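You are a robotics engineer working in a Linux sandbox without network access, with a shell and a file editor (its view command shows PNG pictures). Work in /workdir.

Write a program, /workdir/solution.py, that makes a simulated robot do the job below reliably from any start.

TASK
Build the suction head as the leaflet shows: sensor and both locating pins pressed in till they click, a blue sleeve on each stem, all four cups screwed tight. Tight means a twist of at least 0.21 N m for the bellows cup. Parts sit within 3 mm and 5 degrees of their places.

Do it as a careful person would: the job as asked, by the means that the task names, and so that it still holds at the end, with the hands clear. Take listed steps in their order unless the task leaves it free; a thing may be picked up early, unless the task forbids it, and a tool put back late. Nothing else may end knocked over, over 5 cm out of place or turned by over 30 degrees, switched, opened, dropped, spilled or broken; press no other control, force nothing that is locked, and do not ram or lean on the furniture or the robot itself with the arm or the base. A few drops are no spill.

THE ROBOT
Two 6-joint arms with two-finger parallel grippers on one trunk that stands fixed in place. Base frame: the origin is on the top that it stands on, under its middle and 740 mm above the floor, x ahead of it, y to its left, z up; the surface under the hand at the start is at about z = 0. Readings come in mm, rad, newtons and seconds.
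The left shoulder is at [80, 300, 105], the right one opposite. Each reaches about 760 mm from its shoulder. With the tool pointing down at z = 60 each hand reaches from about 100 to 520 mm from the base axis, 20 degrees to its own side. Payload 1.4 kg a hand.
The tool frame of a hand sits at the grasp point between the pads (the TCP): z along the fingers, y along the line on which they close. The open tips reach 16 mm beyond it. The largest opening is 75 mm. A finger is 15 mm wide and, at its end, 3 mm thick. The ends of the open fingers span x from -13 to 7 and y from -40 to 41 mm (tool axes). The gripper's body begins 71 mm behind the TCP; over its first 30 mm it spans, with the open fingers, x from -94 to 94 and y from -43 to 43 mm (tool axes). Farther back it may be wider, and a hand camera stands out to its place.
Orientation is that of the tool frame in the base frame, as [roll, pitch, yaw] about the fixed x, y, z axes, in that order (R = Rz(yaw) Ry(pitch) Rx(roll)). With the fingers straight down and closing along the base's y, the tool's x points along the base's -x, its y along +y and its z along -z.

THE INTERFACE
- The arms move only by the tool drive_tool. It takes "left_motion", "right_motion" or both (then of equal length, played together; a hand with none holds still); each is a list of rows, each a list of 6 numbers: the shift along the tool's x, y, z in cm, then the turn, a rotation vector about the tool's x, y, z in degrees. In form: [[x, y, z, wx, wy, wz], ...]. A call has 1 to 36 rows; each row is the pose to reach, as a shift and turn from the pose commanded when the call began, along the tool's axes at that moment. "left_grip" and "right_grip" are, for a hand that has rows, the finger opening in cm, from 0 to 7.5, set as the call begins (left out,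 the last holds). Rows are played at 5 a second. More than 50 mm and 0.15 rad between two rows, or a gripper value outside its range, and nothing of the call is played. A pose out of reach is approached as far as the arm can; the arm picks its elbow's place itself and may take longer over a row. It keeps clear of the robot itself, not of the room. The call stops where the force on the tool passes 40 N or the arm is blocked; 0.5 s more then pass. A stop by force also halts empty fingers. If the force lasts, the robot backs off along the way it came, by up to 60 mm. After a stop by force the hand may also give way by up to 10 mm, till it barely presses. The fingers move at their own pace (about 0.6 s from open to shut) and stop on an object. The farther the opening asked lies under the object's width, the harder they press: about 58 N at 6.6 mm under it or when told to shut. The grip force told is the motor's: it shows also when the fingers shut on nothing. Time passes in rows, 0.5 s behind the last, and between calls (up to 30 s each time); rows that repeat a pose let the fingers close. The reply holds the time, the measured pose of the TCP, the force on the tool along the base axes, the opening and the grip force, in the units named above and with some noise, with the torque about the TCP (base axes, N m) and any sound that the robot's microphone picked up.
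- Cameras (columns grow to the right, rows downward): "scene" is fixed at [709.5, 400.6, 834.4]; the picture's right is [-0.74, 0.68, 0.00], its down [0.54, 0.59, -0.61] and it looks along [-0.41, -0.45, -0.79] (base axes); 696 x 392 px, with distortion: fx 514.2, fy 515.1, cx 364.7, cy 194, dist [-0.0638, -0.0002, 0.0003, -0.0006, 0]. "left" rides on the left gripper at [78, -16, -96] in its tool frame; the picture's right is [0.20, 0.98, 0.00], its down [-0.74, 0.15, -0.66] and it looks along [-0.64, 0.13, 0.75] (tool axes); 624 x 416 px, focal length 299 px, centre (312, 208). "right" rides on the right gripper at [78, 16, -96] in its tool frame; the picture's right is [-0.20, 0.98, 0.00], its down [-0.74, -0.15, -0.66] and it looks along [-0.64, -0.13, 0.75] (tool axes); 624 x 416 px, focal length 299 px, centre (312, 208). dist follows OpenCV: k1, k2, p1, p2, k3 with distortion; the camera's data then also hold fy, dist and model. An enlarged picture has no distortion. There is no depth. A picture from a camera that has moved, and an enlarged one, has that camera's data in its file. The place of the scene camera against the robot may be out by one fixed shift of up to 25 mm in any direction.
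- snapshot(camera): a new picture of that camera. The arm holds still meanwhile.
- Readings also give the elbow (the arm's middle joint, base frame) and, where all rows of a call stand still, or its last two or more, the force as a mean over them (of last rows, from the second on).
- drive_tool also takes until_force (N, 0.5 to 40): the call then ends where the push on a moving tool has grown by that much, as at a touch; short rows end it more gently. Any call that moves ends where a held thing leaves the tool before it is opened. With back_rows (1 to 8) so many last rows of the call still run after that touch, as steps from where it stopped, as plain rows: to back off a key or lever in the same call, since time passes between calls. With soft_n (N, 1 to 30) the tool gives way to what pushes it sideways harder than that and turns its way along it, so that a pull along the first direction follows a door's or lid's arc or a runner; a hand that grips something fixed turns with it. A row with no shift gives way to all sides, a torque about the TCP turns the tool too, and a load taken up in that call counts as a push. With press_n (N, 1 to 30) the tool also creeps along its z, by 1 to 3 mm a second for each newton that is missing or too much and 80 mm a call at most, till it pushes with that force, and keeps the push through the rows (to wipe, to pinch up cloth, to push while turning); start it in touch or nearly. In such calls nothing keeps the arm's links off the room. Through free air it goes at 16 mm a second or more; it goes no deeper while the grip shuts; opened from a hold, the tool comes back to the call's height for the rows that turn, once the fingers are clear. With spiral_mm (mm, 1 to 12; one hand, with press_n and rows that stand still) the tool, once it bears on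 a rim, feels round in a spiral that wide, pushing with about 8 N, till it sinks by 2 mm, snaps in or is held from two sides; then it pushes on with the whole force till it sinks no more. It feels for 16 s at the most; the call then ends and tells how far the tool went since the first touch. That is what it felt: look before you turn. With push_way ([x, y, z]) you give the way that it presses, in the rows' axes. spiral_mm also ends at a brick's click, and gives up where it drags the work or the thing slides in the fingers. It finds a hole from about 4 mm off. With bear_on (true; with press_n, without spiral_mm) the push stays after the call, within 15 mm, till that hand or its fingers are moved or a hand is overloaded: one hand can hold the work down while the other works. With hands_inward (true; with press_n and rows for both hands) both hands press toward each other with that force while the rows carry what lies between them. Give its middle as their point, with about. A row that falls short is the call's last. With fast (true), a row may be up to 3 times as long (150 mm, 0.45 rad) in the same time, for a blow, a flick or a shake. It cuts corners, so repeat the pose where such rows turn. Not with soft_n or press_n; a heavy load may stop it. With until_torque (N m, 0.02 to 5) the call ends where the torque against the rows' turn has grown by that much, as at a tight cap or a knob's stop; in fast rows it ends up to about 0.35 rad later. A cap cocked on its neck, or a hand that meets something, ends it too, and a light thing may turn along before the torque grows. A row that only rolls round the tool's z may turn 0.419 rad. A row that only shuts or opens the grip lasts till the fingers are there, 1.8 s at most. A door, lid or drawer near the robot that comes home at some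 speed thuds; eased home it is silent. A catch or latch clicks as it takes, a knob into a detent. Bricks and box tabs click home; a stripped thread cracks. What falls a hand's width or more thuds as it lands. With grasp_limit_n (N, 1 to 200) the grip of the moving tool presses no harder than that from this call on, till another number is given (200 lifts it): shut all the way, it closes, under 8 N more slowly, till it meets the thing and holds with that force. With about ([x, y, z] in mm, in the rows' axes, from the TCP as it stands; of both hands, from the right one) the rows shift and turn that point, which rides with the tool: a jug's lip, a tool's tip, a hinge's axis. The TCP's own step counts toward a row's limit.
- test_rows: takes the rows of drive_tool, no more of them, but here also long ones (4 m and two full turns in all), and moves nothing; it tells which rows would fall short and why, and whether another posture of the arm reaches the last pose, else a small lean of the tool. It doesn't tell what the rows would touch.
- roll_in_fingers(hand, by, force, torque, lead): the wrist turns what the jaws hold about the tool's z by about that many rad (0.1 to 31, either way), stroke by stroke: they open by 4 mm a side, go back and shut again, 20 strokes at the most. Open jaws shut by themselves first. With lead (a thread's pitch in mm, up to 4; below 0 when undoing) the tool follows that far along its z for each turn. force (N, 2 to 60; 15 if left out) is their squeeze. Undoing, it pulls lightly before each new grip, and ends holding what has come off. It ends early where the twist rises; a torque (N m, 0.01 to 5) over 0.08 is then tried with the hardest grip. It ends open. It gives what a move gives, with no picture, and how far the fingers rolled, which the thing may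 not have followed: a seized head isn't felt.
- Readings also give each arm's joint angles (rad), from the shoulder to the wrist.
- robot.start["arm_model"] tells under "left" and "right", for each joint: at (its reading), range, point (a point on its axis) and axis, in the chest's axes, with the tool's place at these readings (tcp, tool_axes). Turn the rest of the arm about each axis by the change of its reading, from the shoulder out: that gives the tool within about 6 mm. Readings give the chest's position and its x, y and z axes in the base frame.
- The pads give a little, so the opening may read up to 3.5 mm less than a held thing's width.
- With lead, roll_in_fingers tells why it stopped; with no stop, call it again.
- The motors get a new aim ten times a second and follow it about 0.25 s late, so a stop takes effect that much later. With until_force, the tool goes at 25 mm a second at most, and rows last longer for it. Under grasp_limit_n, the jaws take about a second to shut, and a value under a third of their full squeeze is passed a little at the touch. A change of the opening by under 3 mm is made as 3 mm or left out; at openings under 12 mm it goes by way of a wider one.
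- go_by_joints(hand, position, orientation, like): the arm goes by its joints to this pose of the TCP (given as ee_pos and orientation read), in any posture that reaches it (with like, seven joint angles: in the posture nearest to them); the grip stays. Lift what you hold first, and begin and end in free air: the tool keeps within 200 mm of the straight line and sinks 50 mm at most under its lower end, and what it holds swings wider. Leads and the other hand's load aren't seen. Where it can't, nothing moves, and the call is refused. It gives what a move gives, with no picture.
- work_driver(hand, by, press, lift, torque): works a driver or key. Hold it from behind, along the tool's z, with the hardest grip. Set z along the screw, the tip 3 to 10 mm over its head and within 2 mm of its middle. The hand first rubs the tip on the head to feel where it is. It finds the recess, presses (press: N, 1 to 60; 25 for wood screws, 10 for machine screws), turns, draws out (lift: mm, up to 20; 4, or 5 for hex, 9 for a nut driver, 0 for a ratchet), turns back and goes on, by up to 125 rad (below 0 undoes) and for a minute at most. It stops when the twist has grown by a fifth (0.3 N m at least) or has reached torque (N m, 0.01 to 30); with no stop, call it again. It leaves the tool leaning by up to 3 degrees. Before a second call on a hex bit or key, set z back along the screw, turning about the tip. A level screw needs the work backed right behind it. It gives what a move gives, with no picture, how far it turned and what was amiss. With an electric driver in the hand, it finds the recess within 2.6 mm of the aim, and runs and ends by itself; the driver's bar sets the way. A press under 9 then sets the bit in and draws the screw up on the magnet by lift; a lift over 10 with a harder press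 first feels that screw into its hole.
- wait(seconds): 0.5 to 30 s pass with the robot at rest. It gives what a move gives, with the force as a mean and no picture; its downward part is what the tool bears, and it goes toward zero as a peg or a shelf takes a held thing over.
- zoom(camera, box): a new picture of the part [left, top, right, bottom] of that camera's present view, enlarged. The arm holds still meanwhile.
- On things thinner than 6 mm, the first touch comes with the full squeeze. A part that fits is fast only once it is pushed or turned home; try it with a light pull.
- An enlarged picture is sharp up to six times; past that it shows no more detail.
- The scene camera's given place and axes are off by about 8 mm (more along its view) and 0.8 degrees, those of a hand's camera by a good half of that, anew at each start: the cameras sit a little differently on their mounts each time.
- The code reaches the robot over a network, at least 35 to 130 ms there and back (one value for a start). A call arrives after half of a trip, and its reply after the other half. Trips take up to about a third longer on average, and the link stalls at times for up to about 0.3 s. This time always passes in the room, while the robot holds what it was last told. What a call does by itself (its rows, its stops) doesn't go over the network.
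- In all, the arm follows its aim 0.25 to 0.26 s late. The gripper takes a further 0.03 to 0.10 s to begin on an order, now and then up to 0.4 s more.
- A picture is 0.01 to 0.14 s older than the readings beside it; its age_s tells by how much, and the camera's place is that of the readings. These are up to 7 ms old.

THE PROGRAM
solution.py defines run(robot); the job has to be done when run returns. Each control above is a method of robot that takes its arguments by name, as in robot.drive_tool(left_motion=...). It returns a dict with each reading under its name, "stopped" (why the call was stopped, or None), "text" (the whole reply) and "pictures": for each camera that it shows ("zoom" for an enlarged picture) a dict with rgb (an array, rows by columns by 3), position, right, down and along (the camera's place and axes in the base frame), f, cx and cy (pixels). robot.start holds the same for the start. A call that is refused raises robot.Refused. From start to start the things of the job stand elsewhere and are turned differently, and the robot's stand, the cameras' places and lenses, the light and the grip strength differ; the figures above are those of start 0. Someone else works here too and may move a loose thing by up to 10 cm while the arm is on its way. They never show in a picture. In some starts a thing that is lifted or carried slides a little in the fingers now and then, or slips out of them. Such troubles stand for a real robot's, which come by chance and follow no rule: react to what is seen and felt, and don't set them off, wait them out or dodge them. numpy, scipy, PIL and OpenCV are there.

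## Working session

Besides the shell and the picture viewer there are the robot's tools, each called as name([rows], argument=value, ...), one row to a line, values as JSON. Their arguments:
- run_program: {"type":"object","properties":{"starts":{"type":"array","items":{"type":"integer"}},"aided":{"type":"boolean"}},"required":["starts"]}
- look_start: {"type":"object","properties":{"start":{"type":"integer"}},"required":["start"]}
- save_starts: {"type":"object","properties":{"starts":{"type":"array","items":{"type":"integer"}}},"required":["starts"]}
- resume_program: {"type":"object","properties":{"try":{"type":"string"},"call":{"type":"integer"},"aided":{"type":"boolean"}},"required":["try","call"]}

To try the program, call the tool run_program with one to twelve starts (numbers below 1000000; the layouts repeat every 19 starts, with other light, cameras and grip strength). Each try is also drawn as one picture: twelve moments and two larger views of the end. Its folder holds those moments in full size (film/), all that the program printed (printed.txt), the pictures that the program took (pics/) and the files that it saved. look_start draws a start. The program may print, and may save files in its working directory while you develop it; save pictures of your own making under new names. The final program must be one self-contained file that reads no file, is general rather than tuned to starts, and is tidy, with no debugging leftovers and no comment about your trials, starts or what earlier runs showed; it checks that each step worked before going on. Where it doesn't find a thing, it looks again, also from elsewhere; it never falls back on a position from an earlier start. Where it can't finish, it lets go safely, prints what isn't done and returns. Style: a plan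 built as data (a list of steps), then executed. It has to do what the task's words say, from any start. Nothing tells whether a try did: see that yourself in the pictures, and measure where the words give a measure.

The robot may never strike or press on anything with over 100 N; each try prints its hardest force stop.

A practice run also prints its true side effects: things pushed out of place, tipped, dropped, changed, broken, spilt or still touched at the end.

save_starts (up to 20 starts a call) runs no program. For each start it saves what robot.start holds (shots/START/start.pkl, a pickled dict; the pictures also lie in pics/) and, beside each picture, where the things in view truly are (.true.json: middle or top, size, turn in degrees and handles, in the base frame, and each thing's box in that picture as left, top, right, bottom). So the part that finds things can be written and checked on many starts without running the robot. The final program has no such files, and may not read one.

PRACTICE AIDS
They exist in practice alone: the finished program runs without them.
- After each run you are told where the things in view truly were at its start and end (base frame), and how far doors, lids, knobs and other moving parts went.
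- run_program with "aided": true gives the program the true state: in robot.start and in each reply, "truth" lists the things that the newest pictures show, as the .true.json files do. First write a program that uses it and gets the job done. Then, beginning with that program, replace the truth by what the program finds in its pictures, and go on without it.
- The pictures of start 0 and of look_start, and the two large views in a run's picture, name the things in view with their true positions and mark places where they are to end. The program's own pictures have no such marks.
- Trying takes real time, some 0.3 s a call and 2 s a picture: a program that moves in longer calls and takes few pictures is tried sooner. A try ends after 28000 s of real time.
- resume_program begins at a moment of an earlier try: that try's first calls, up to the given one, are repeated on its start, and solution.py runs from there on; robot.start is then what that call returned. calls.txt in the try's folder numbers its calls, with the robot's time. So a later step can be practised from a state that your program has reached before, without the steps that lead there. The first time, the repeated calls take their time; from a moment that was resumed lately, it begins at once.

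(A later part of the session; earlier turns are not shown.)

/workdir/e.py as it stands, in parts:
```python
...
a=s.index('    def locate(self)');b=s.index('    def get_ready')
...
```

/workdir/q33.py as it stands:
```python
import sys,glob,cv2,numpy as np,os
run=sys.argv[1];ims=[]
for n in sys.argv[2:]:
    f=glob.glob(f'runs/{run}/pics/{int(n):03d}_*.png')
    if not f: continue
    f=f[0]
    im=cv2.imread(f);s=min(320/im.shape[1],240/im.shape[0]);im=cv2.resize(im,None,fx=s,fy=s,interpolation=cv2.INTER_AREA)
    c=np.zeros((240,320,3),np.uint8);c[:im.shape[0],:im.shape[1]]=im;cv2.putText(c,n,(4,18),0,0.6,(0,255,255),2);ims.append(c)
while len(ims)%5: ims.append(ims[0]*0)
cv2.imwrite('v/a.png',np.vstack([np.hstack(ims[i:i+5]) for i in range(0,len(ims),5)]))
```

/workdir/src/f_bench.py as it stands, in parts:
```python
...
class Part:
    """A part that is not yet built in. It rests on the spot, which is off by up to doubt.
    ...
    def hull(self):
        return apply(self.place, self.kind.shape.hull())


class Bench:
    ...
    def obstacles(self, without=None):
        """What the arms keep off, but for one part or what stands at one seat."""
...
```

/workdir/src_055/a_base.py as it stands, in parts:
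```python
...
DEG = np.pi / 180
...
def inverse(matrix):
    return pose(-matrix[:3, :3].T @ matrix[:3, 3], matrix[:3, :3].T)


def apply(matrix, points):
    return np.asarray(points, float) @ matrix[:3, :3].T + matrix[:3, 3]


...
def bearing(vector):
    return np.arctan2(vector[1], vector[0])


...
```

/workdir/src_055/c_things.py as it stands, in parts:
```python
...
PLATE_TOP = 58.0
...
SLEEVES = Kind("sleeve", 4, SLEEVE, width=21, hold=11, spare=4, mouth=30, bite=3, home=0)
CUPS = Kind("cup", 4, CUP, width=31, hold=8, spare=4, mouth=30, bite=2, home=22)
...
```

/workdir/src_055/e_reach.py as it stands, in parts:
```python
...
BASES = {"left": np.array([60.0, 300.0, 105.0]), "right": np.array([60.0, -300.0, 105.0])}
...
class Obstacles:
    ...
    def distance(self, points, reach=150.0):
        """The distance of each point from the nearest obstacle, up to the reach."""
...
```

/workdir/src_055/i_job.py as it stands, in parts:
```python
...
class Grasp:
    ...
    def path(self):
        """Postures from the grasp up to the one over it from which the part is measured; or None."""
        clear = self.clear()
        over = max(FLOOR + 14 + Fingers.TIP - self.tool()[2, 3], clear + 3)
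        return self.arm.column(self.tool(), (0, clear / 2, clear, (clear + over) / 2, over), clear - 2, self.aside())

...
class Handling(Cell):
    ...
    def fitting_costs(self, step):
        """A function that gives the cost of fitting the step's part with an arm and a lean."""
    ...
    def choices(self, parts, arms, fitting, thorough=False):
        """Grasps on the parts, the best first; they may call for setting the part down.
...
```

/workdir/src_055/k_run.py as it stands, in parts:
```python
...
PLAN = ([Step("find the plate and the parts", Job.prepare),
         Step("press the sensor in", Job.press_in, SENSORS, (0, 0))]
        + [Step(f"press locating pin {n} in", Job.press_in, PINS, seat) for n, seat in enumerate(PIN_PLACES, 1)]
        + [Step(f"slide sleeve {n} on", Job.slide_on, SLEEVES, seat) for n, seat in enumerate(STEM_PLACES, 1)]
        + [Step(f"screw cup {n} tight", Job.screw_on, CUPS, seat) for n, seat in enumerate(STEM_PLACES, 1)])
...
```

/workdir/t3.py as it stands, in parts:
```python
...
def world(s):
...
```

View /workdir/v/a.png

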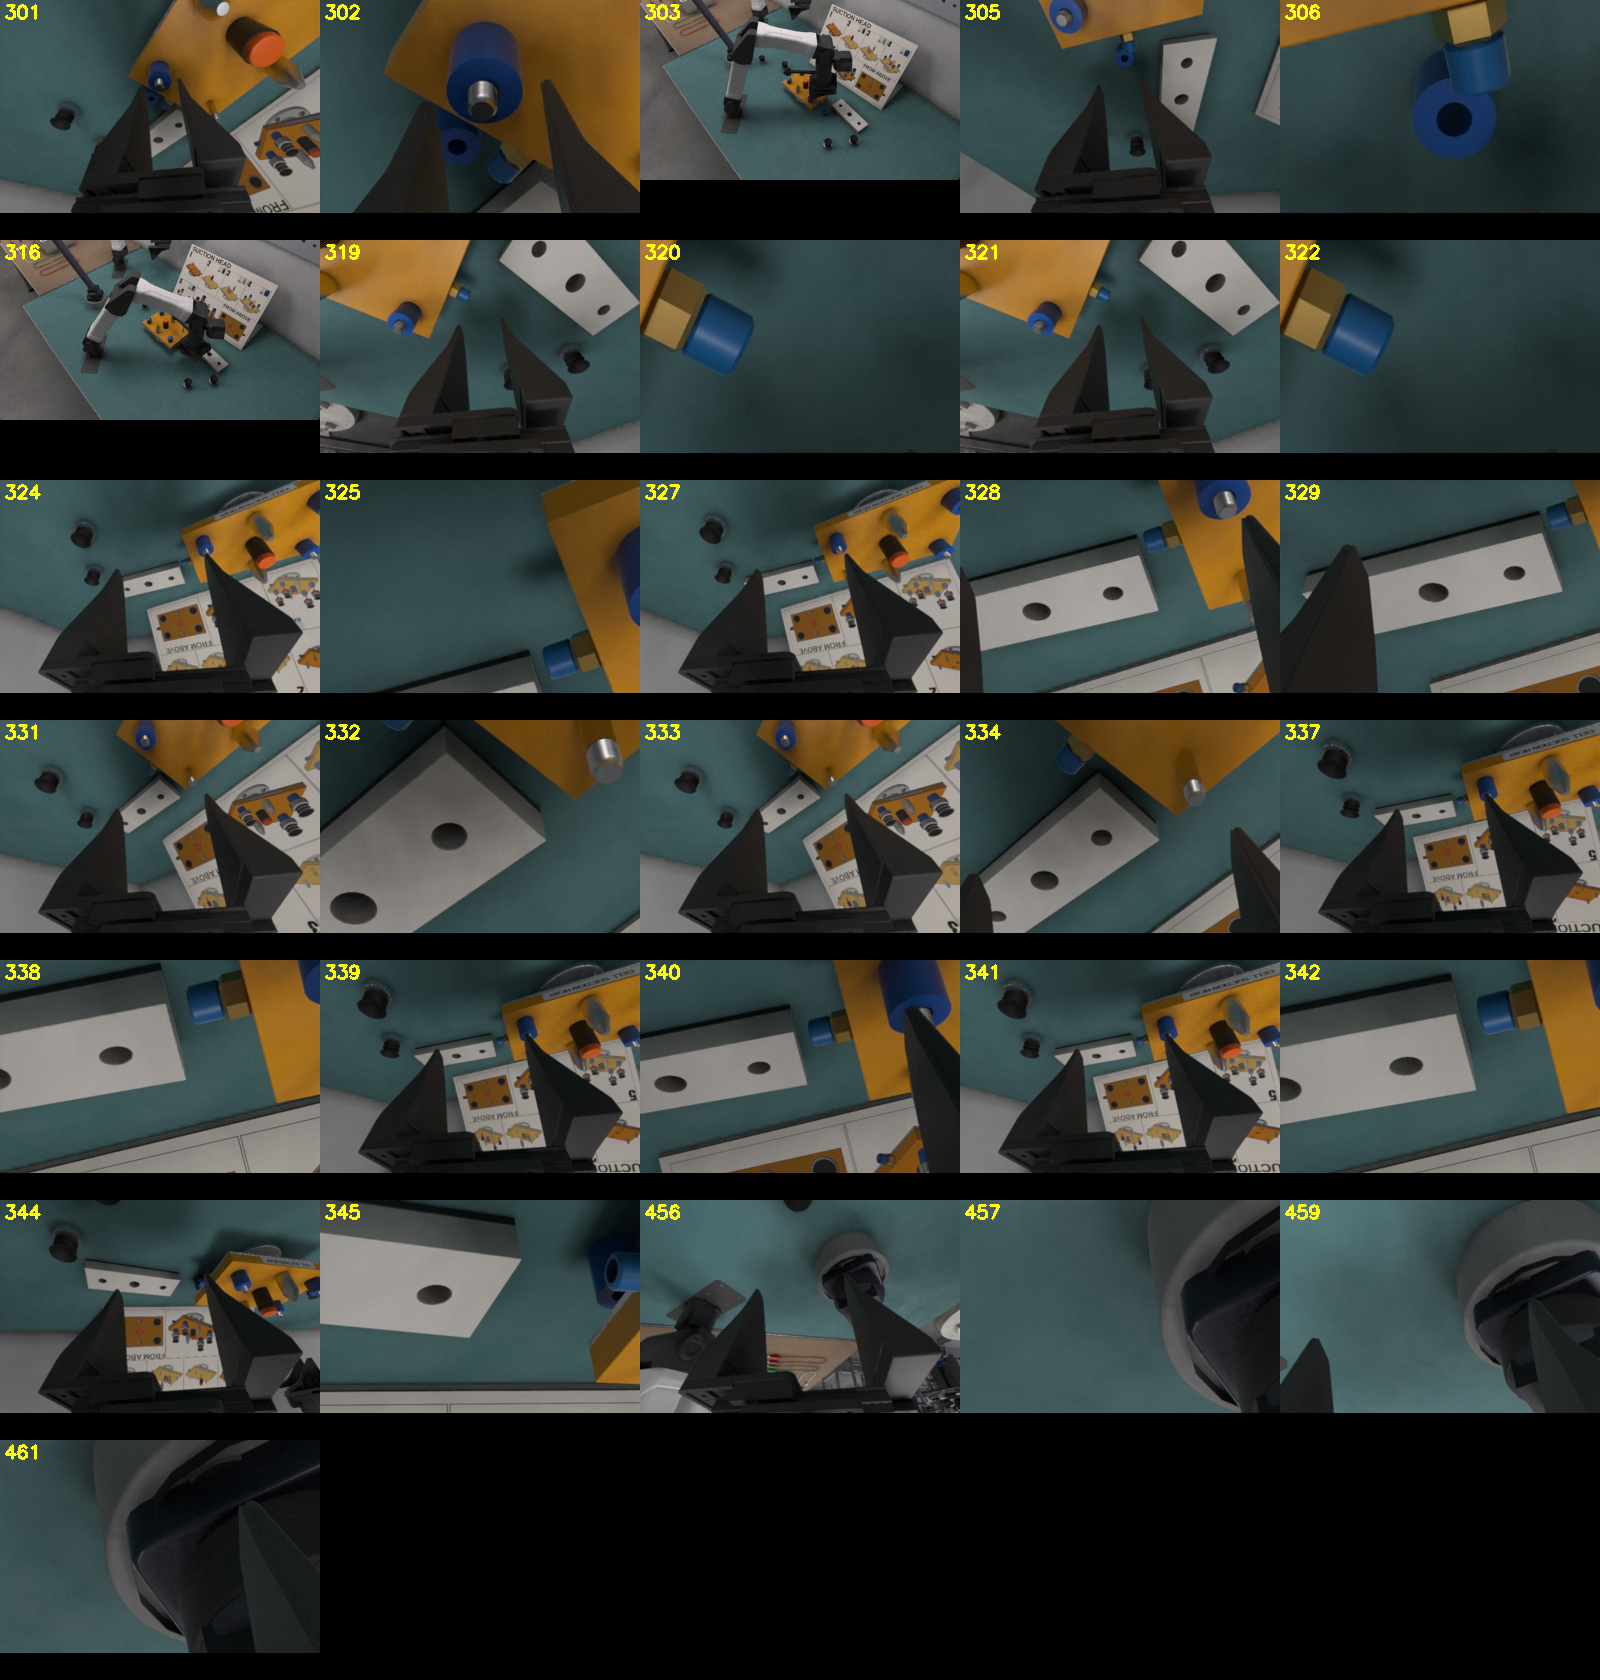

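```bash
cd /workdir && cat t8.py; cat src/c_things.py; sed -n 1,200p src/e_reach.py
```

```text
from t3 import *
import os;TIP=float(os.environ.get("TIP",90))*DEG
names={'s':SENSORS,'p':PINS,'v':SLEEVES,'c':CUPS};kind=names[sys.argv[1]];rng=np.random.default_rng(int(sys.argv[2]));res=[]
for s in [int(a) for a in sys.argv[3:]] or range(19):
  for rep in range(2):
    J,B,main=world(s);steps=[st for st in PLAN[1:] if st.kind is kind];st=steps[rng.integers(len(steps))]
    for e in PLAN[1:PLAN.index(st)]:
        B.built[e.key]=e.kind.home;c=[p for p in B.parts if p.kind is e.kind]
        if c:B.ground.append(c[0].spot[:2]);B.parts.remove(c[0])
    c=[p for p in B.parts if p.kind is kind]
    if not c: continue
    src=c[rng.integers(len(c))];B.parts.remove(src);B.ground.append(src.spot[:2]);O=B.obstacles()
    while True:
        part=Part(kind,np.r_[src.spot[:2]+rng.normal(size=2)*45,0],1,rng.uniform(0,6.28),TIP)
        if O.distance(part.hull()).min()>0:break
    B.parts=[p for p in B.parts if p.kind is not kind]+[part];o=[];t0=time.time();ok=False
    for k in range(4):
        g=J.choose(st)
        if not g:o.append('NONE');break
        a=g.arm;a.sightings=[1];c=J.best_heading(a,st,g.grip)[0];o.append(f"{a.hand[0]}{lean_of(g.grip)/DEG:.0f}:{g.cost:.0f}/{c:.0f}")
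        if c<np.inf:ok=True;break
        B.parts.remove(g.part);a.held,a.grip=g.part,g.grip
        try:w=J.way_to_set_down(a,st)
        except Setback:o.append('NOPLACE');break
        a.held=None;B.parts.append(w.part);o.append(f'down{w.tip/DEG:.0f}')
    res.append(ok);print(s,part.spot[:2].round(),round(part.heading/DEG),' '.join(o),f'{time.time()-t0:.0f}s',flush=True)
print(np.mean(res))


# ---------------------------------------------------------------- the things of the job

SLEEVE = Turned([(10.5, 0), (10.5, 22)], rings=[(10.5, 0), (10.5, 22), (4.5, 22)], flanks=[0])
SENSOR = Turned([(8, 0), (9, 1), (9, 11.99), (12, 12), (12, 49.5), (10.6, 49.51), (10.6, 55), (9.5, 56)],
                rings=[(9, 1), (12, 12), (12, 49.5), (10.6, 55)], flanks=[1, 3])
PIN = Turned([(4.5, 0), (6, 2), (6, 11.99), (9, 12), (9, 42), (3, 58)],
             rings=[(6, 2), (9, 12), (3, 58)], flanks=[1, 3, 4])
CUP = Turned([(15.9, 0), (15.9, 14.2), (9, 14.21), (12.9, 17.9), (9, 22), (12.9, 26), (9, 30), (14.8, 36.6),
              (14.8, 37.4)], rings=[(15.9, 0), (15.9, 14.2), (12.9, 17.9), (12.9, 26), (14.8, 37.1)], flanks=[0])
STEM = Turned([(3.95, 0), (3.95, 29.4), (3.3, 30)], rings=[(3.95, 0), (3.3, 30)], flanks=[0])
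PLATE_TOP = 58.0
STEM_PLACES = [(x, y) for x in (-68, 68) for y in (-36, 36)]
PIN_PLACES = [(0, -42), (0, 42)]
PLATE = Slab(92, 58, 15.3, [((0, 0), 9.3)] + [(seat, 6.3) for seat in PIN_PLACES])
PLATE_BLOCK = Slab(91, 57, 19, [])
FLANGE = Turned([(50, 0), (50, 10), (36, 10.01), (36, 39)], rings=[], flanks=[])
FITTING = np.array([(x, y, z) for x in (90, 116) for y in (-8, 8) for z in (-16, 0)], float)
HOLDER_TOP, HOLDER_DEPTH = 20.0, 12.0
HOLDER = Slab(80, 28, 20, [((0, 0), 9.3), ((-55, 0), 6.3), ((55, 0), 6.3)])
# The leaflet's sheet leans on a stand; each drawing is its middle and size on the sheet, and how orange it is.
SHEET = pose((0, -98, 0), turn("x", 60 * DEG)) @ pose((0, 155, 0))
DRAWINGS = [(-152, 50, 80, 34, 1.0), (-52, 36, 80, 34, 0.5), (49, 36, 80, 34, 0.5), (149, 36, 80, 34, 0.5),
            (-151, -107, 70, 30, 0.3), (-25, -95, 100, 40, 0.7), (119, -86, 125, 78, 1.0)]
LEAFLET = Group([(Slab(210, 151, 0, []), SHEET),
                 (Slab(62.6, 39.2, 0, [((0.68 * x, 0.68 * y), 9.5) for x, y in STEM_PLACES]),
                  SHEET @ pose((119, -86, 0)))])
LEAFLET_FACES = [((1, 0, 0), 210), ((-1, 0, 0), 210), ((0, -0.866, 0.5), 85), ((0, 0.989, 0.147), 96), (UP, 266)]
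LEAFLET_CORNERS = np.array([(x, y, z) for x in (-210, 210) for y, z in ((-97, 0), (56, 266), (97, 0))])
MAST = np.array([(*point, 30) for point in np.linspace((0, 0, 70), (-148, 0, 555), 14)]
                + [(0, 0, 25, 48), (-150, 0, 605, 32), (-115, -48, 655, 38), (-115, 10, 655, 38)])


@dataclass(frozen=True)
class Kind:
    """A kind of part. It is held at the height hold, or up to spare higher by a hand that leans.

    Its foot meets its seat at the height mouth over the plate, is surely in it at the depth bite, and ends at home.
    """
    name: str
    count: int
    shape: Turned
    width: float
    hold: float
    spare: float
    mouth: float
    bite: float
    home: float

    def resting(self, spot, heading=0.0, tip=0.0):
        """The pose of such a part that rests with its middle over the spot, tipped toward the heading."""
        axes, (radii, heights) = turn("z", heading) @ turn("y", tip), self.shape.outline.T
        lowest = (heights * np.cos(tip) - radii * abs(np.sin(tip))).min()
        return pose(spot - axes[:, 2] * (1, 1, 0) * self.shape.height / 2 - UP * lowest, axes)


SENSORS = Kind("sensor", 1, SENSOR, width=24, hold=28, spare=14, mouth=0, bite=3, home=-12)
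PINS = Kind("locating pin", 2, PIN, width=18, hold=27, spare=11, mouth=0, bite=3, home=-12)
SLEEVES = Kind("sleeve", 4, SLEEVE, width=21, hold=11, spare=4, mouth=30, bite=3, home=0)
CUPS = Kind("cup", 4, CUP, width=31, hold=8, spare=4, mouth=30, bite=2, home=22)
HOLDER_SLOTS = [(PINS, -55), (SENSORS, 0), (PINS, 55)]


class Fingers:
    """The two fingers at an opening, in the tool's frame."""

    TIP = 16.0

    def __init__(self, opening):
        self.opening = opening

    def corner(self, side, x, outward, z):
        return np.array([x, side * (self.opening / 2 + outward), z])

    def edges(self, eye):
        outer = [(7, 2.5, 14), (7, 7.0, -12.1), (7, 18.4, -40)]
        inner = [(7, 2.5, 14), (7, 0, 16), (-4.8, 0, 16), (-16.8, 0, 2.6), (-43.2, 0, -35)]
        return joined([line(self.corner(side, *a), self.corner(side, *b), 1.5)
                       for side in (-1, 1) for path in (outer, inner) for a, b in zip(path, path[1:])])

    def hulls(self):
        """Convex pieces that cover the fingers and the body behind them."""
        tip = [(7, 0, 16), (7, 3, 16), (-5, 0, 16), (-5, 3, 16)]
        waist = [(7, 0, -12), (7, 7, -12), (-28, 0, -12), (-28, 7, -12)]
        root = [(x, outward, z) for x in (8, -60) for outward in (0, 25) for z in (-50, -64)]
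        body = [(x, y, z) for x in (10, -94) for y in (-65, 65) for z in (-54, -75)]
        return [np.array([self.corner(side, *p) for p in piece])
                for side in (-1, 1) for piece in (tip + waist, waist + root)] + [np.array(body, float)]


# ---------------------------------------------------------------- the arms' geometry
# A posture is six angles: swing, shoulder, elbow, wrist pitch, wrist tilt, roll.

BASES = {"left": np.array([60.0, 300.0, 105.0]), "right": np.array([60.0, -300.0, 105.0])}
SHOULDER_OUT, UPPER_ARM, FOREARM, WRIST_DROP = 20.0, 264.0, np.array([245.0, 0, 60.0]), 74.0
WRIST_TO_TCP = np.array([44.0, 0, 166.3])
LOWEST = np.array([-2.5, -0.45, 0.75, -1.536, -1.5, -2.059])
HIGHEST = np.array([2.5, 2.059, 3.054, 1.536, 1.5, 2.059])
LEVERS = np.array([380.0, 380, 330, 240, 170, 110])
DOWN = np.diag([-1.0, 1, -1])


def turns(axis, angles):
    return Rotation.from_euler(axis, np.reshape(angles, (-1, 1))).as_matrix()


def links(hand, postures):
    """Points of the arm from the shoulder out, the wrist's axes and the tool's pose for each posture."""
    q = np.atleast_2d(postures)
    swing = turns("z", q[:, 0])
    shoulder = BASES[hand] + swing[:, :, 0] * SHOULDER_OUT
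    elbow = shoulder + (swing @ turns("y", q[:, 1]))[:, :, 2] * UPPER_ARM
    forearm_axes = swing @ turns("y", q[:, 1] + q[:, 2] - np.pi / 2)
    crook, knuckle = elbow + forearm_axes[:, :, 2] * FOREARM[2], elbow + forearm_axes @ FOREARM
    wrist_axes = swing @ turns("y", q[:, 1:4].sum(1) - np.pi)
    wrist = knuckle - wrist_axes[:, :, 2] * WRIST_DROP
    tool = np.tile(np.eye(4), (len(q), 1, 1))
    tool[:, :3, :3] = wrist_axes @ turns("x", q[:, 4]) @ turns("z", q[:, 5]) @ DOWN
    tool[:, :3, 3] = wrist + tool[:, :3, :3] @ WRIST_TO_TCP
    return shoulder, elbow, crook, knuckle, wrist, wrist_axes, tool


def tool_of(hand, posture):
    return links(hand, posture)[-1][0]


def posture_of(hand, tool):
    """The posture that puts the tool there, or None; joint ends are not looked at."""
    wrist = tool[:3, 3] - tool[:3, :3] @ WRIST_TO_TCP - BASES[hand]
    swing = bearing(wrist)
    rest = turn("z", -swing) @ tool[:3, :3] @ DOWN
    pitch = np.arctan2(rest[0, 2], rest[2, 2])
    out = norm(wrist[:2]) - SHOULDER_OUT + WRIST_DROP * np.sin(pitch)
    high = wrist[2] + WRIST_DROP * np.cos(pitch)
    span = np.hypot(out, high)
    cosine = (UPPER_ARM ** 2 + span ** 2 - FOREARM @ FOREARM) / (2 * UPPER_ARM * span)
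    if abs(cosine) >= 1:
        return None
    shoulder = np.arctan2(out, high) - np.arccos(cosine)
    elbow = (np.arctan2(out - UPPER_ARM * np.sin(shoulder), high - UPPER_ARM * np.cos(shoulder))
             + np.arctan2(FOREARM[2], FOREARM[0]) - shoulder)
    return np.array([swing, shoulder, elbow, pitch + np.pi - shoulder - elbow,
                     -np.arcsin(rest[1, 2]), np.arctan2(rest[1, 0], rest[1, 1])])


def leeway(posture):
    """How far the posture is from the joints' ends; a nearly straight elbow counts as an end."""
    return min((posture - LOWEST).min(), (HIGHEST - posture).min())


def hand_axes(heading, lean=0.0):
    """Tool axes with the camera looking along the heading and the fingers leaning that way."""
    return turn("z", heading) @ turn("y", -lean) @ DOWN


def hand_balls(hand, opening):
    """Balls (x, y, z, radius) that fill the gripper and its camera, in the tool's frame."""
    balls = []
    for z, back, thick in [(14.5, -4, 3), (8, -10, 4), (1, -17, 5.5), (-7, -28, 6.5), (-16, -42, 9),
                           (-27, -60, 13), (-40, -86, 19), (-54, -84, 25)]:
        for x in np.linspace(back, 7 - thick / 2, 2 + int(-back / (thick + 3))):
            balls += [(x, side * (opening + thick) / 2, z, thick / 2) for side in (-1, 1)]
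    wide = max(opening / 2 + 25, 43) - 16
    balls += [(x, y, -76, 19) for x in (-79, -55, -31, -7) for y in np.linspace(-wide, wide, 4)]
    balls += [(-44, 0, z, 35) for z in (-110, -140)] + [(-82, 0, -105, 18)]
    camera = np.array([85, 17 if hand == "right" else -17, -104])
    balls += [(*(camera + k * (np.array([-15, 0, -125]) - camera)), 9) for k in (0.25, 0.5, 0.75)]
    return np.array(balls + [(*camera, 19)], float)


def arm_balls(hand, postures, carried):
    """Centres and radii of balls that fill the arm; those carried by the tool come first."""
    shoulder, elbow, crook, knuckle, wrist, wrist_axes, tool = links(hand, postures)
    moved = np.einsum("nij,kj->nki", tool[:, :3, :3], carried[:, :3]) + tool[:, None, :3, 3]
    rest = [(wrist, 40), (wrist + 62 * wrist_axes[:, :, 0], 38)]
    rest += [(elbow, 48)] + [(crook + k * (knuckle - crook), 48) for k in np.linspace(0, 1, 7)]
    rest += [(shoulder + k * (elbow - shoulder), 42) for k in (-0.3, 0, 0.2, 0.4, 0.6, 0.8)]
    centres = np.concatenate([moved, np.stack([c for c, _ in rest], 1)], 1)
    return centres, np.r_[carried[:, 3], [r for _, r in rest]]


class Obstacles:
    """What an arm has to keep off: convex blocks, upright posts and balls."""

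    def __init__(self):
        self.blocks, self.posts, self.balls = [], [], np.zeros((0, 4))

    def add_block(self, place, faces):
        """Faces are (outward normal, distance from the origin) in the block's own frame."""
        normals = np.array([n for n, _ in faces], float) @ place[:3, :3].T
        self.blocks.append((normals, np.array([d for _, d in faces]) + normals @ place[:3, 3]))

    def add_box(self, place, half_x, half_y, depth=99.0):
        """The place is that of the middle of its top."""
        self.add_block(place, [((1, 0, 0), half_x), ((-1, 0, 0), half_x), ((0, 1, 0), half_y),
                               ((0, -1, 0), half_y), (UP, 0), (-UP, depth)])

    def add_post(self, position, radius, top):
        self.posts.append((position[0], position[1], radius, top))

    def distance(self, points, reach=150.0):
        """The distance of each point from the nearest obstacle, up to the reach."""
        flat = points.reshape(-1, 3)
        least = np.full(len(flat), reach)
        low, high = flat.min(0) - reach, flat.max(0) + reach
        for normals, offsets in self.blocks:
            least = np.minimum(least, (flat @ normals.T - offsets).max(1))
        for x, y, radius, top in self.posts:
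            if low[0] < x < high[0] and low[1] < y < high[1] and low[2] < top:
                aside, above = np.hypot(flat[:, 0] - x, flat[:, 1] - y) - radius, flat[:, 2] - top
                least = np.minimum(least, np.where((aside > 0) & (above > 0), np.hypot(aside, above),
                                                   np.maximum(aside, above)))
        for ball in self.balls[((self.balls[:, :3] > low) & (self.balls[:, :3] < high)).all(1)]:
            least = np.minimum(least, norm(flat - ball[:3]) - ball[3])
        return least.reshape(points.shape[:-1])

    def clearance(self, arm, postures, carried, floor=0.0):
        """The least gap of the arm in each posture to the obstacles, the floor and itself.

        The fingertips may come close to the table itself.
        """
        centres, radii = arm.fill(postures, carried)
        moving, upper_arm = centres[:, :-6], centres[:, None, -6:]
        above = moving[..., 2] - floor + 12 * (radii[:-6] < 3.5) * (floor == 0)
        gaps = np.minimum(self.distance(moving, 100.0), above) - radii[:-6]
        bulky = np.flatnonzero(carried[:, 3] > 9)
        own = norm(centres[:, bulky, None] - upper_arm) - radii[bulky, None] - radii[-1]
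        return np.minimum(gaps.min(1), own.min((1, 2)))


def travel(a, b):
    """About how far the hand goes between two postures."""
    return norm((np.asarray(a) - b) * LEVERS)


def between(a, b, step):
    return np.linspace(a, b, 2 + int(travel(a, b) / step))


def find_way(clearance, start, goal, wanted=22.0):
    """Postures that lead from start to goal with a gap that grows to the wanted one, or None."""
    ends = np.minimum(clearance(np.array([start, goal])), wanted) - 1.5

    def is_free(postures):
        needed = np.minimum(ends[0] + 0.1 * travel(postures, start), ends[1] + 0.1 * travel(postures, goal))
        return clearance(postures) >= np.minimum(needed, wanted)

    if is_free(between(start, goal, 10)).all():
        return [start, goal]
    random = np.random.default_rng(0)
    for spread in (40, 80, 140, 220):
        share = np.clip(random.uniform(-0.3, 1.3, (300, 1)), 0, 1)
        scatter = random.normal(size=(300, 6)) * random.uniform(0.3, 1, (300, 1)) * [0.6, 1, 1, 0.7, 0.15, 0.5]
        nodes = np.clip(start + share * (goal - start) + scatter * spread / LEVERS, LOWEST + 0.06, HIGHEST - 0.06)
        nodes = np.vstack([start, goal, nodes[is_free(nodes)][:70]])
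        cost, known = travel(nodes[:, None], nodes[None]) + 25.0, set()
        for _ in range(250):
            before = dijkstra(cost, indices=1, return_predecessors=True)[1]
            if before[0] < 0:
                break
            route = [0]
            while route[-1] != 1:
                route.append(before[route[-1]])
            for a, b in zip(route, route[1:]):
                if (a, b) not in known and not is_free(between(nodes[a], nodes[b], 10)).all():
                    cost[a, b] = cost[b, a] = np.inf
                    break
                known.add((a, b))
            else:
                return list(nodes[route])
    return None
```

```bash
cd /workdir && python - <<'E'
import cv2,numpy as np,glob
ims=[]
for n in (348,349,350,379,380,381,420,421,441,444,445,451):
    f=glob.glob(f'runs/064_start484/pics/{n}_*.png')[0];im=cv2.imread(f)
    if 'scene' in f: im=cv2.resize(im[130:270,290:540],None,fx=1.6,fy=1.6)
    s=min(400/im.shape[1],230/im.shape[0]);im=cv2.resize(im,None,fx=s,fy=s,interpolation=cv2.INTER_AREA)
    c=np.zeros((230,400,3),np.uint8);c[:im.shape[0],:im.shape[1]]=im;cv2.putText(c,str(n),(4,18),0,0.6,(0,255,255),2);ims.append(c)
cv2.imwrite('v/a.png',np.vstack([np.hstack(ims[i:i+4]) for i in range(0,12,4)]))
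E
```

```text
(no output)
```

View /workdir/v/a.png

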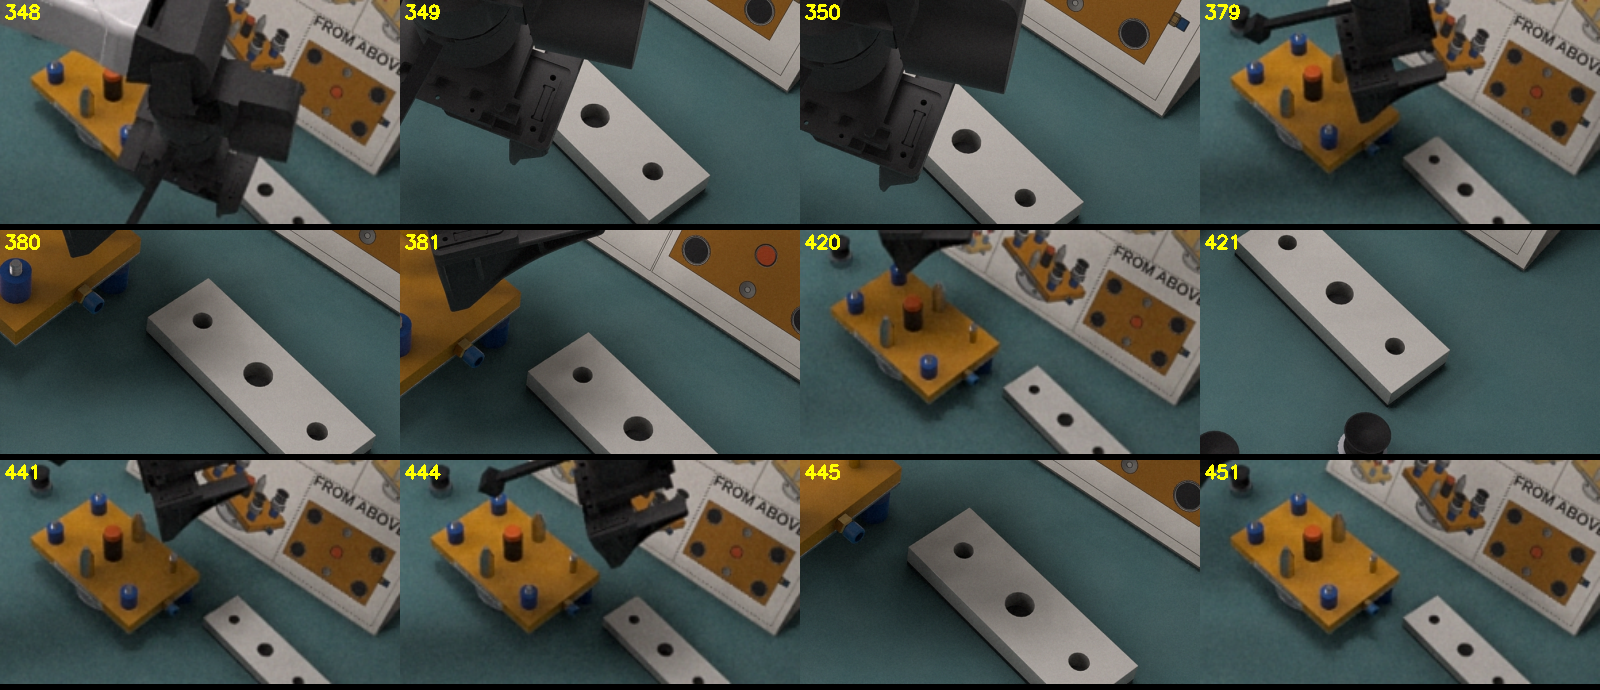

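```bash
cd /workdir && cat t3.py; cat src/b_shapes.py; nproc
```

```text
from dev import *
from maps import things
import time,types
def world(s):
    d=pickle.load(open(f'shots/{s}/start.pkl','rb'));J=Job(types.SimpleNamespace(start=d));B=J.bench
    v=View(d['pictures']['scene']);J.block_robot(v,J.arms,5);B.find_plate(v);T={(t['name'],tuple(np.round(np.array(t['centre'])/8))):t for t in things(s)+things(s+19)}.values();B.doubt=0
    for t in T:
        k={'spacer sleeve':SLEEVES,'bellows cup':CUPS}.get(t['name'])
        if k and all(norm(p.spot[:2]-t['centre'][:2])>15 for p in B.parts):B.parts.append(Part(k,np.r_[t['centre'][:2],0.],5))
    pins=[np.array(t['centre']) for t in T if t['name']=='locating pin'];sen=[np.array(t['centre']) for t in T if t['name']=='part sensor'][0]
    B.set_holder(flat_pose(*sen[:2],bearing(pins[0]-sen),20),1)
    e=[t for t in T if t['name']=='leaflet']
    if e: sh=np.r_[np.array(e[0]['centre'][:2])-B.leaflet[:2,3],0];B.leaflet=shifted(B.leaflet,sh);B.plate=shifted(B.plate,sh*.8)
    B.set_walls(np.vstack([a.balls() for a in J.arms]));J.homes={a:J.find_home(a) for a in J.arms}
    for a in J.arms:a.read=J.homes[a]
    main=min(J.arms,key=lambda a:norm(B.plate[:3,3]-BASES[a.hand]));main.sightings=[1]
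    return J,B,main
if __name__=='__main__':
  for s in [int(a) for a in sys.argv[1:]] or range(19):
    J,B,main=world(s);o=[];t0=time.time()
    for st in PLAN[1:]:
        g=J.choose(st)
        if not g:o.append('NONE' if any(p.kind is st.kind for p in B.parts) else '-')
        else:
            c,h,sp=J.best_heading(g.arm,st,g.grip);g.arm.sightings=[1]
            o.append(f"{g.arm.hand[0]}{lean_of(g.grip)/DEG:.0f}"+(f's{g.slant}' if g.slant else '')+f":{g.cost:.0f}/{c:.0f}"+(f'({sp/DEG:.0f})' if sp else ''));B.parts.remove(g.part)
        B.built[st.key]=st.kind.home
    print(s,' '.join(o),f'{time.time()-t0:.0f}s',flush=True)


# ---------------------------------------------------------------- shapes

def ring(radius, height, spacing, centre=(0, 0)):
    """Points and tangents of a level circle."""
    count = max(12, int(2 * np.pi * radius / spacing))
    angle = np.arange(count) * 2 * np.pi / count
    c, s = np.cos(angle), np.sin(angle)
    return (np.c_[centre[0] + radius * c, centre[1] + radius * s, np.full(count, height)],
            np.c_[-s, c, np.zeros(count)])


def line(start, end, spacing):
    """Points and tangents of a straight edge."""
    start, end = np.asarray(start, float), np.asarray(end, float)
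    count = max(2, int(norm(end - start) / spacing))
    share = (np.arange(count)[:, None] + 0.5) / count
    return start + share * (end - start), np.tile(unit(end - start), (count, 1))


def joined(edges):
    return np.vstack([e[0] for e in edges]), np.vstack([e[1] for e in edges])


class Turned:
    """A turned part: its outline is (radius, height) pairs from the foot upward."""

    def __init__(self, outline, rings, flanks):
        self.outline = np.array(outline, float)
        self.rings, self.flanks = rings, flanks
        self.radius, self.height = self.outline.max(0)

    def edges(self, eye, spacing=1.5):
        """The rims and flanks that show from the eye, in the part's own frame."""
        found = [ring(r, h, spacing) for r, h in self.rings]
        for index in self.flanks:
            (r0, h0), (r1, h1) = self.outline[index:index + 2]
            cosine = (r0 + (r1 - r0) / (h1 - h0) * (eye[2] - h0)) / max(norm(eye[:2]), 1e-6)
            for side in (-1, 1) if abs(cosine) < 1 else ():
                out = turn("z", bearing(eye) + side * np.arccos(cosine))[:, 0]
                found.append(line(out * r0 + UP * h0, out * r1 + UP * h1, spacing))
        points, tangents = joined(found)
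        shown = ~self.hides(points, eye, -0.12)
        return points[shown], tangents[shown]

    def hides(self, points, eye, margin):
        """Which points the part, grown by the margin, covers as seen from the eye."""
        rays = unit(eye - points)
        middle = np.sum((UP * self.height / 2 - points) * rays, 1)
        span = np.hypot(self.radius, self.height / 2) + margin
        hidden = norm(points + middle[:, None] * rays - UP * self.height / 2) < span
        along = np.maximum(middle[hidden, None] + np.linspace(-span, span, 64), 0.6)
        walk = points[hidden, None] + along[..., None] * rays[hidden, None]
        level = walk[..., 2]
        wall = np.interp(level, self.outline[:, 1], self.outline[:, 0]) + margin
        inside = (norm(walk[..., :2]) < wall) & (level > -margin) & (level < self.height + margin)
        hidden[hidden] = inside.any(1)
        return hidden

    def hull(self, low=0.0, high=99.0):
        """Points on the surface between two heights."""
        return np.vstack([ring(r, h, 3)[0] for r, h in self.outline if low <= h <= high])


class Slab:
    """A flat block with holes; its frame lies in the middle of its top."""

    def __init__(self, half_length, half_width, thickness, holes):
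        self.half = np.array([half_length, half_width])
        self.thickness, self.holes = thickness, holes
        self.corners = np.array([(1, 1, 0), (-1, 1, 0), (-1, -1, 0), (1, -1, 0)]) * [*self.half, 0]

    def edges(self, eye, spacing=3.0):
        found = [ring(radius, 0, spacing / 2, centre) for centre, radius in self.holes]
        for start, end in zip(self.corners, np.roll(self.corners, -1, 0)):
            outside = (eye - start) @ unit(np.cross(end - start, UP))
            face = outside * self.thickness / eye[2]
            if face > 0:
                found.append(line(start - UP * self.thickness, end - UP * self.thickness, spacing))
            if face <= 0 or face > 2.5:
                found.append(line(start, end, spacing))
        return joined(found)

    def hides(self, points, eye, margin):
        rays = eye - points
        low, high = np.r_[-self.half, -self.thickness] - margin, np.r_[self.half, 0] + margin
        with np.errstate(divide="ignore", invalid="ignore"):
            a, b = (low - points) / rays, (high - points) / rays
        return np.maximum(np.minimum(a, b).max(1), 0) < np.maximum(a, b).min(1)

    def hull(self):
        return np.vstack([self.corners, self.corners - UP * self.thickness])


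class Group:
    """Shapes at fixed poses in one frame; they hide each other, as do the screens."""

    def __init__(self, members, screens=()):
        self.members, self.screens = list(members), list(screens)

    def edges(self, eye):
        found = []
        for index, (shape, place) in enumerate(self.members):
            points, tangents = shape.edges(apply(inverse(place), eye))
            points, tangents = apply(place, points), tangents @ place[:3, :3].T
            others = [m for k, m in enumerate(self.members) if k != index and isinstance(m[0], Turned)]
            for other, at in others + self.screens:
                back = inverse(at)
                shown = ~other.hides(apply(back, points), apply(back, eye), 0.8)
                points, tangents = points[shown], tangents[shown]
            found.append((points, tangents))
        return joined(found)
2
```

```bash
cd /workdir && cat > t9.py <<'E'
from t3 import *
names={'v':SLEEVES,'c':CUPS};kind=names[sys.argv[1]]
def setup(s,kind):
    J,B,main=world(s);st=[e for e in PLAN[1:] if e.kind is kind][-1]
    for e in PLAN[1:PLAN.index(st)]: B.built[e.key]=e.kind.home
    B.parts=[p for p in B.parts if p.kind is CUPS and kind is SLEEVES]
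    return J,B,main,st
def first(J,part,st):
    fit=J.fitting_costs(st)
    o=J.choices([part],J.arms,fit) or J.choices([part],J.arms,fit,True)
    return o[0] if o else None
if __name__=='__main__':
  for s in [int(a) for a in sys.argv[2:]]:
    J,B,main,st=setup(s,kind);rest=list(B.parts);t0=time.time()
    print(s,main.hand,B.plate[:2,3].round(),round(bearing(B.plate[:,0])/DEG),'base in plate frame',apply(inverse(B.plate),BASES[main.hand])[:2].round(),'holder',apply(inverse(B.plate),B.holder[:3,3])[:2].round())
    for y in (85,70,55,40,20,0,-20,-40,-55,-70):
        row=''
        for x in (-120,-105,-90,-75,-60,-30,0,30,60,75,90,105,120):
            part=Part(kind,apply(B.plate,(x,y,-PLATE_TOP)),1);B.parts=rest
            if B.obstacles().distance(part.hull()).min()<-1.5 or np.hypot(x,y)<50+kind.shape.radius: row+='  .';continue
            B.parts=rest+[part];g=first(J,part,st)
            row+='  #' if g is None else f'{min(g.cost,99):3.0f}'
        print(f'{y:4}',row,flush=True)
    print(f'{time.time()-t0:.0f}s')
E
python - <<'E'
from t3 import *
for s in range(19):
    J,B,main=world(s);print(s,main.hand,B.plate[:2,3].round(),round(bearing(B.plate[:,0])/DEG),apply(inverse(B.plate),BASES[main.hand])[:2].round())
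E
(OMP_NUM_THREADS=1 timeout 500 python t9.py v 9 > o1.txt &  OMP_NUM_THREADS=1 timeout 500 python t9.py v 1 > o2.txt; wait); cat o1.txt o2.txt
```

```text
0 right [371. -66.] 180 [311. 234.]
1 right [ 305. -297.] -90 [   3. -245.]
2 right [ 359. -197.] -47 [-131. -288.]
3 left [302.  73.] -135 [  10. -332.]
4 left [318. 110.] -90 [-190. -258.]
5 right [ 351. -195.] -45 [-132. -281.]
6 right [ 357. -183.] -45 [-127. -293.]
7 right [ 356. -196.] -45 [-136. -283.]
8 right [ 361. -187.] -45 [-133. -293.]
9 right [ 352. -190.] -44 [-136. -281.]
10 right [ 356. -192.] -45 [-133. -286.]
11 right [ 353. -189.] -45 [-128. -285.]
12 right [ 365. -222.] -90 [  78. -305.]
13 right [ 358. -192.] -45 [-134. -287.]
14 right [ 343. -183.] -44 [-125. -280.]
15 right [ 353. -191.] -45 [-130. -284.]
16 right [ 352. -192.] -45 [-130. -283.]
17 right [ 366. -241.] -89 [  51. -308.]
18 left [325. 214.] -87 [-100. -260.]
9 right [ 352. -190.] -44 base in plate frame [-136. -281.] holder [214.  53.]
  85   2  2  4  5  4  6  4  4  4  4  3  3  6
  70   2  2  5 21 21 21 21 21 21 21  4  3  9
  55   3  4 14  #  #  #  .  #  #  # 22  4  #
  40   5  #  #  .  .  .  .  .  .  #  #  #  6
  20   5  #  #  .  .  .  .  .  #  #  #  #  #
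   0   6 22  #  #  .  .  .  .  .  #  # 22  7
 -20   5 11  #  .  .  .  .  .  .  .  # 10  5
 -40   3 10 30  .  .  .  .  .  .  . 15 13  3
 -55   3  4 10 53  #  #  .  #  # 28  9  5  3
 -70   2  3  8 10 10  9  9  8  7  7  6  2  2
381s
1 right [ 305. -297.] -90 base in plate frame [   3. -245.] holder [119.  96.]
  85   2  2  2  3  3  3  4  #  .  .  .  .  .
  70   9  3  4 12 21 20 21  #  #  #  .  .  .
  55  50 40 23  #  #  #  .  #  #  #  #  #  #
  40  11  #  #  .  .  .  .  .  .  .  #  #  9
  20  12  #  #  .  .  .  .  .  #  #  #  #  4
   0   8 22  #  #  .  .  .  .  .  #  # 22  7
 -20   4 10  #  .  .  .  .  .  .  .  # 10  5
 -40   3 10 30  .  .  .  .  .  .  . 15 10  3
 -55   2  3 10 14  #  #  .  #  #  # 11  6  2
 -70   2  2  4 14 15  #  #  #  #  # 10  3  2
288s
```

```bash
cd /workdir && cat > q38.py <<'E'
import sys,glob,cv2,numpy as np,os
run=sys.argv[1];x0,y0,x1,y1=map(int,sys.argv[2:6]);ref=None
for f in sorted(glob.glob(f'runs/{run}/pics/*scene.png'),key=lambda f:int(os.path.basename(f).split('_')[0])):
    im=cv2.cvtColor(cv2.imread(f),cv2.COLOR_BGR2GRAY)
    if ref is None: ref=im[y0:y1,x0:x1]
    r=cv2.matchTemplate(im[y0-20:y1+20,x0-20:x1+20],ref,cv2.TM_CCOEFF_NORMED);_,m,_,p=cv2.minMaxLoc(r)
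    print(os.path.basename(f)[:-10],f'{p[0]-20},{p[1]-20}({m:.1f})',end='; ')
E
cp runs/064_start491/pics/000_scene.png v/a.png
```

```text
(no output)
```

View /workdir/v/a.png

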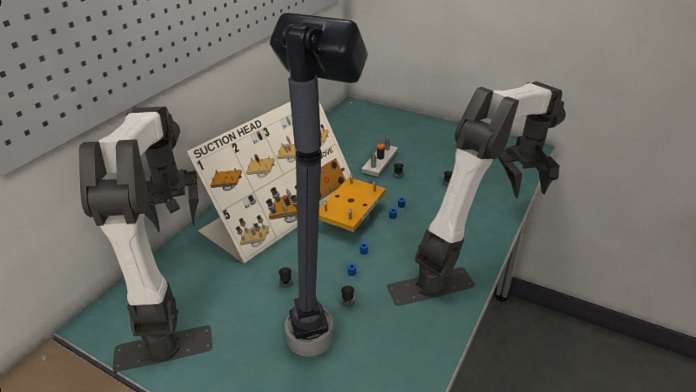

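```bash
cd /workdir && python q38.py 064_start491 215 140 280 250; echo; head -12 runs/064_start491/calls.txt
```

```text
000 0,0(1.0); 001 0,0(1.0); 026 8,1(0.4); 028 8,1(0.4); 042 8,1(0.4); 054 8,1(0.3); 118 8,1(0.4); 160 8,1(0.4); 209 8,0(0.4); 247 8,1(0.4); 281 7,1(0.3); 328 8,1(0.4); 367 8,1(0.4); 455 8,1(0.4); 549 7,0(0.3); 628 8,1(0.4); 
1 0.1 s snapshot
2 8.2 s drive_tool
3 8.2 s snapshot
4 14.1 s drive_tool
5 14.2 s snapshot
6 20.9 s drive_tool
7 21.0 s snapshot
8 25.8 s drive_tool
9 25.9 s snapshot
10 32.9 s drive_tool
11 33.0 s snapshot
12 38.7 s drive_tool
```

```bash
cd /workdir && python q33.py 064_start491 $(seq 1 28); ls runs/064_start491/film; sed -n 12,26p runs/064_start491/calls.txt | tr '\n' ';'
```

```text
00_0s.png
01_45s.png
02_85s.png
03_152s.png
04_224s.png
05_322s.png
06_505s.png
07_604s.png
08_750s.png
09_916s.png
10_1105s.png
11_1360s.png
12 38.7 s drive_tool;13 38.8 s snapshot;14 40.1 s drive_tool;15 44.8 s drive_tool;16 45.8 s drive_tool;17 50.6 s drive_tool;18 50.7 s snapshot;19 50.9 s zoom;20 51.0 s snapshot;21 58.0 s drive_tool;22 58.1 s snapshot;23 58.4 s zoom;24 60.4 s zoom;25 62.5 s zoom;26 70.0 s drive_tool;
```

View /workdir/v/a.png

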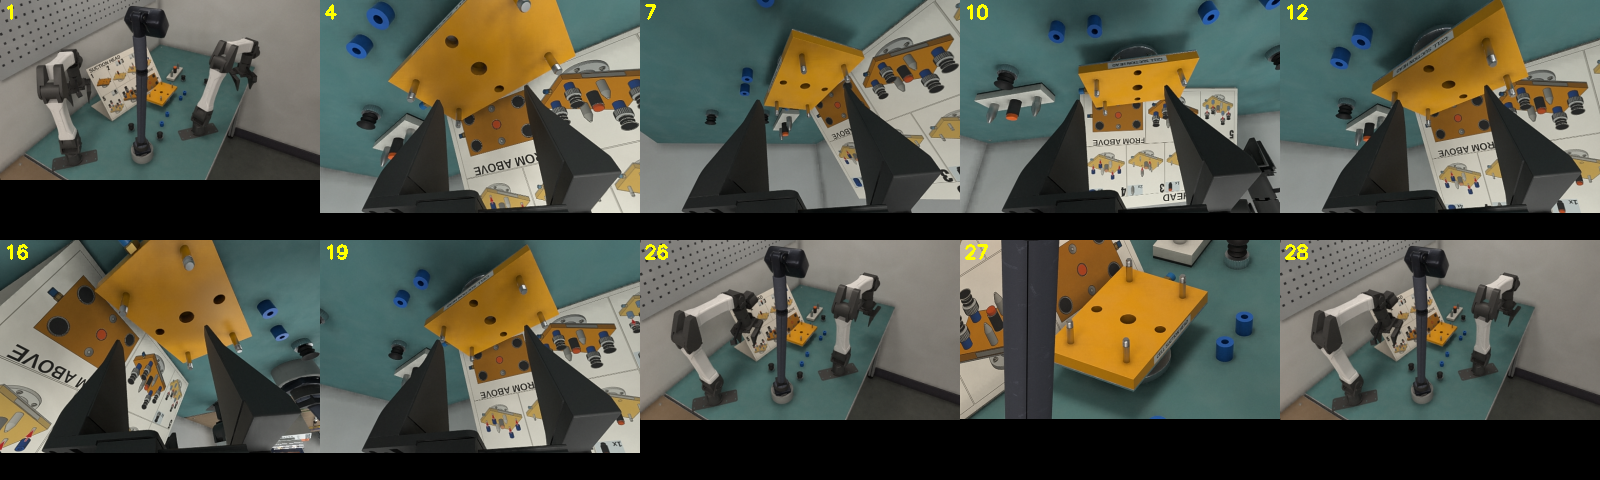

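```bash
cd /workdir && python - <<'E'
import cv2,numpy as np
a=[cv2.imread(f'runs/064_start491/pics/{n}_scene.png')[60:300,40:400] for n in ('001','026')]
a=[cv2.resize(i,None,fx=2,fy=2,interpolation=cv2.INTER_CUBIC) for i in a]
b=[cv2.resize(cv2.imread(f'runs/064_start491/film/{n}.png'),(720,405)) for n in ('00_0s','11_1360s')]
cv2.imwrite('v/a.png',np.vstack([np.hstack(a),np.hstack(b)]))
E
cat runs/064_start491/pics/000_left.json | tr -d '\n '
```

```text
{"position":[218.6,226.4,235.6],"right":[-0.2014,0.9795,0.0033],"down":[0.7515,0.1523,0.6419],"along":[0.6282,0.1317,-0.7669],"f":299.0,"cx":312.0,"cy":208.0,"age_s":0.102}
```

View /workdir/v/a.png

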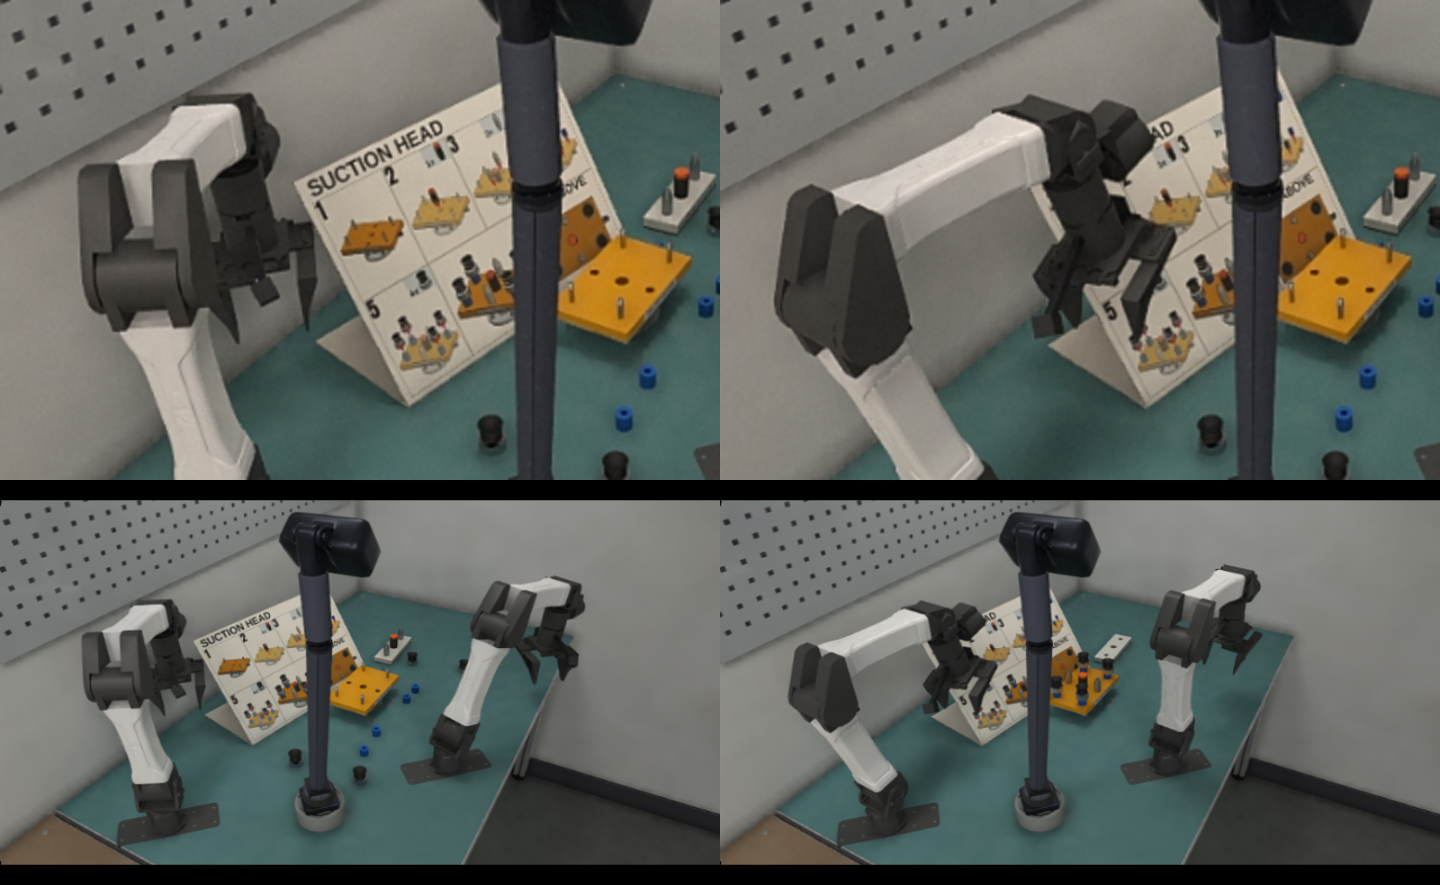

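save_starts(starts=[491])

```text
shots/491: start.pkl, pics/000_scene.true.json, pics/000_right.true.json, pics/000_left.true.json
```

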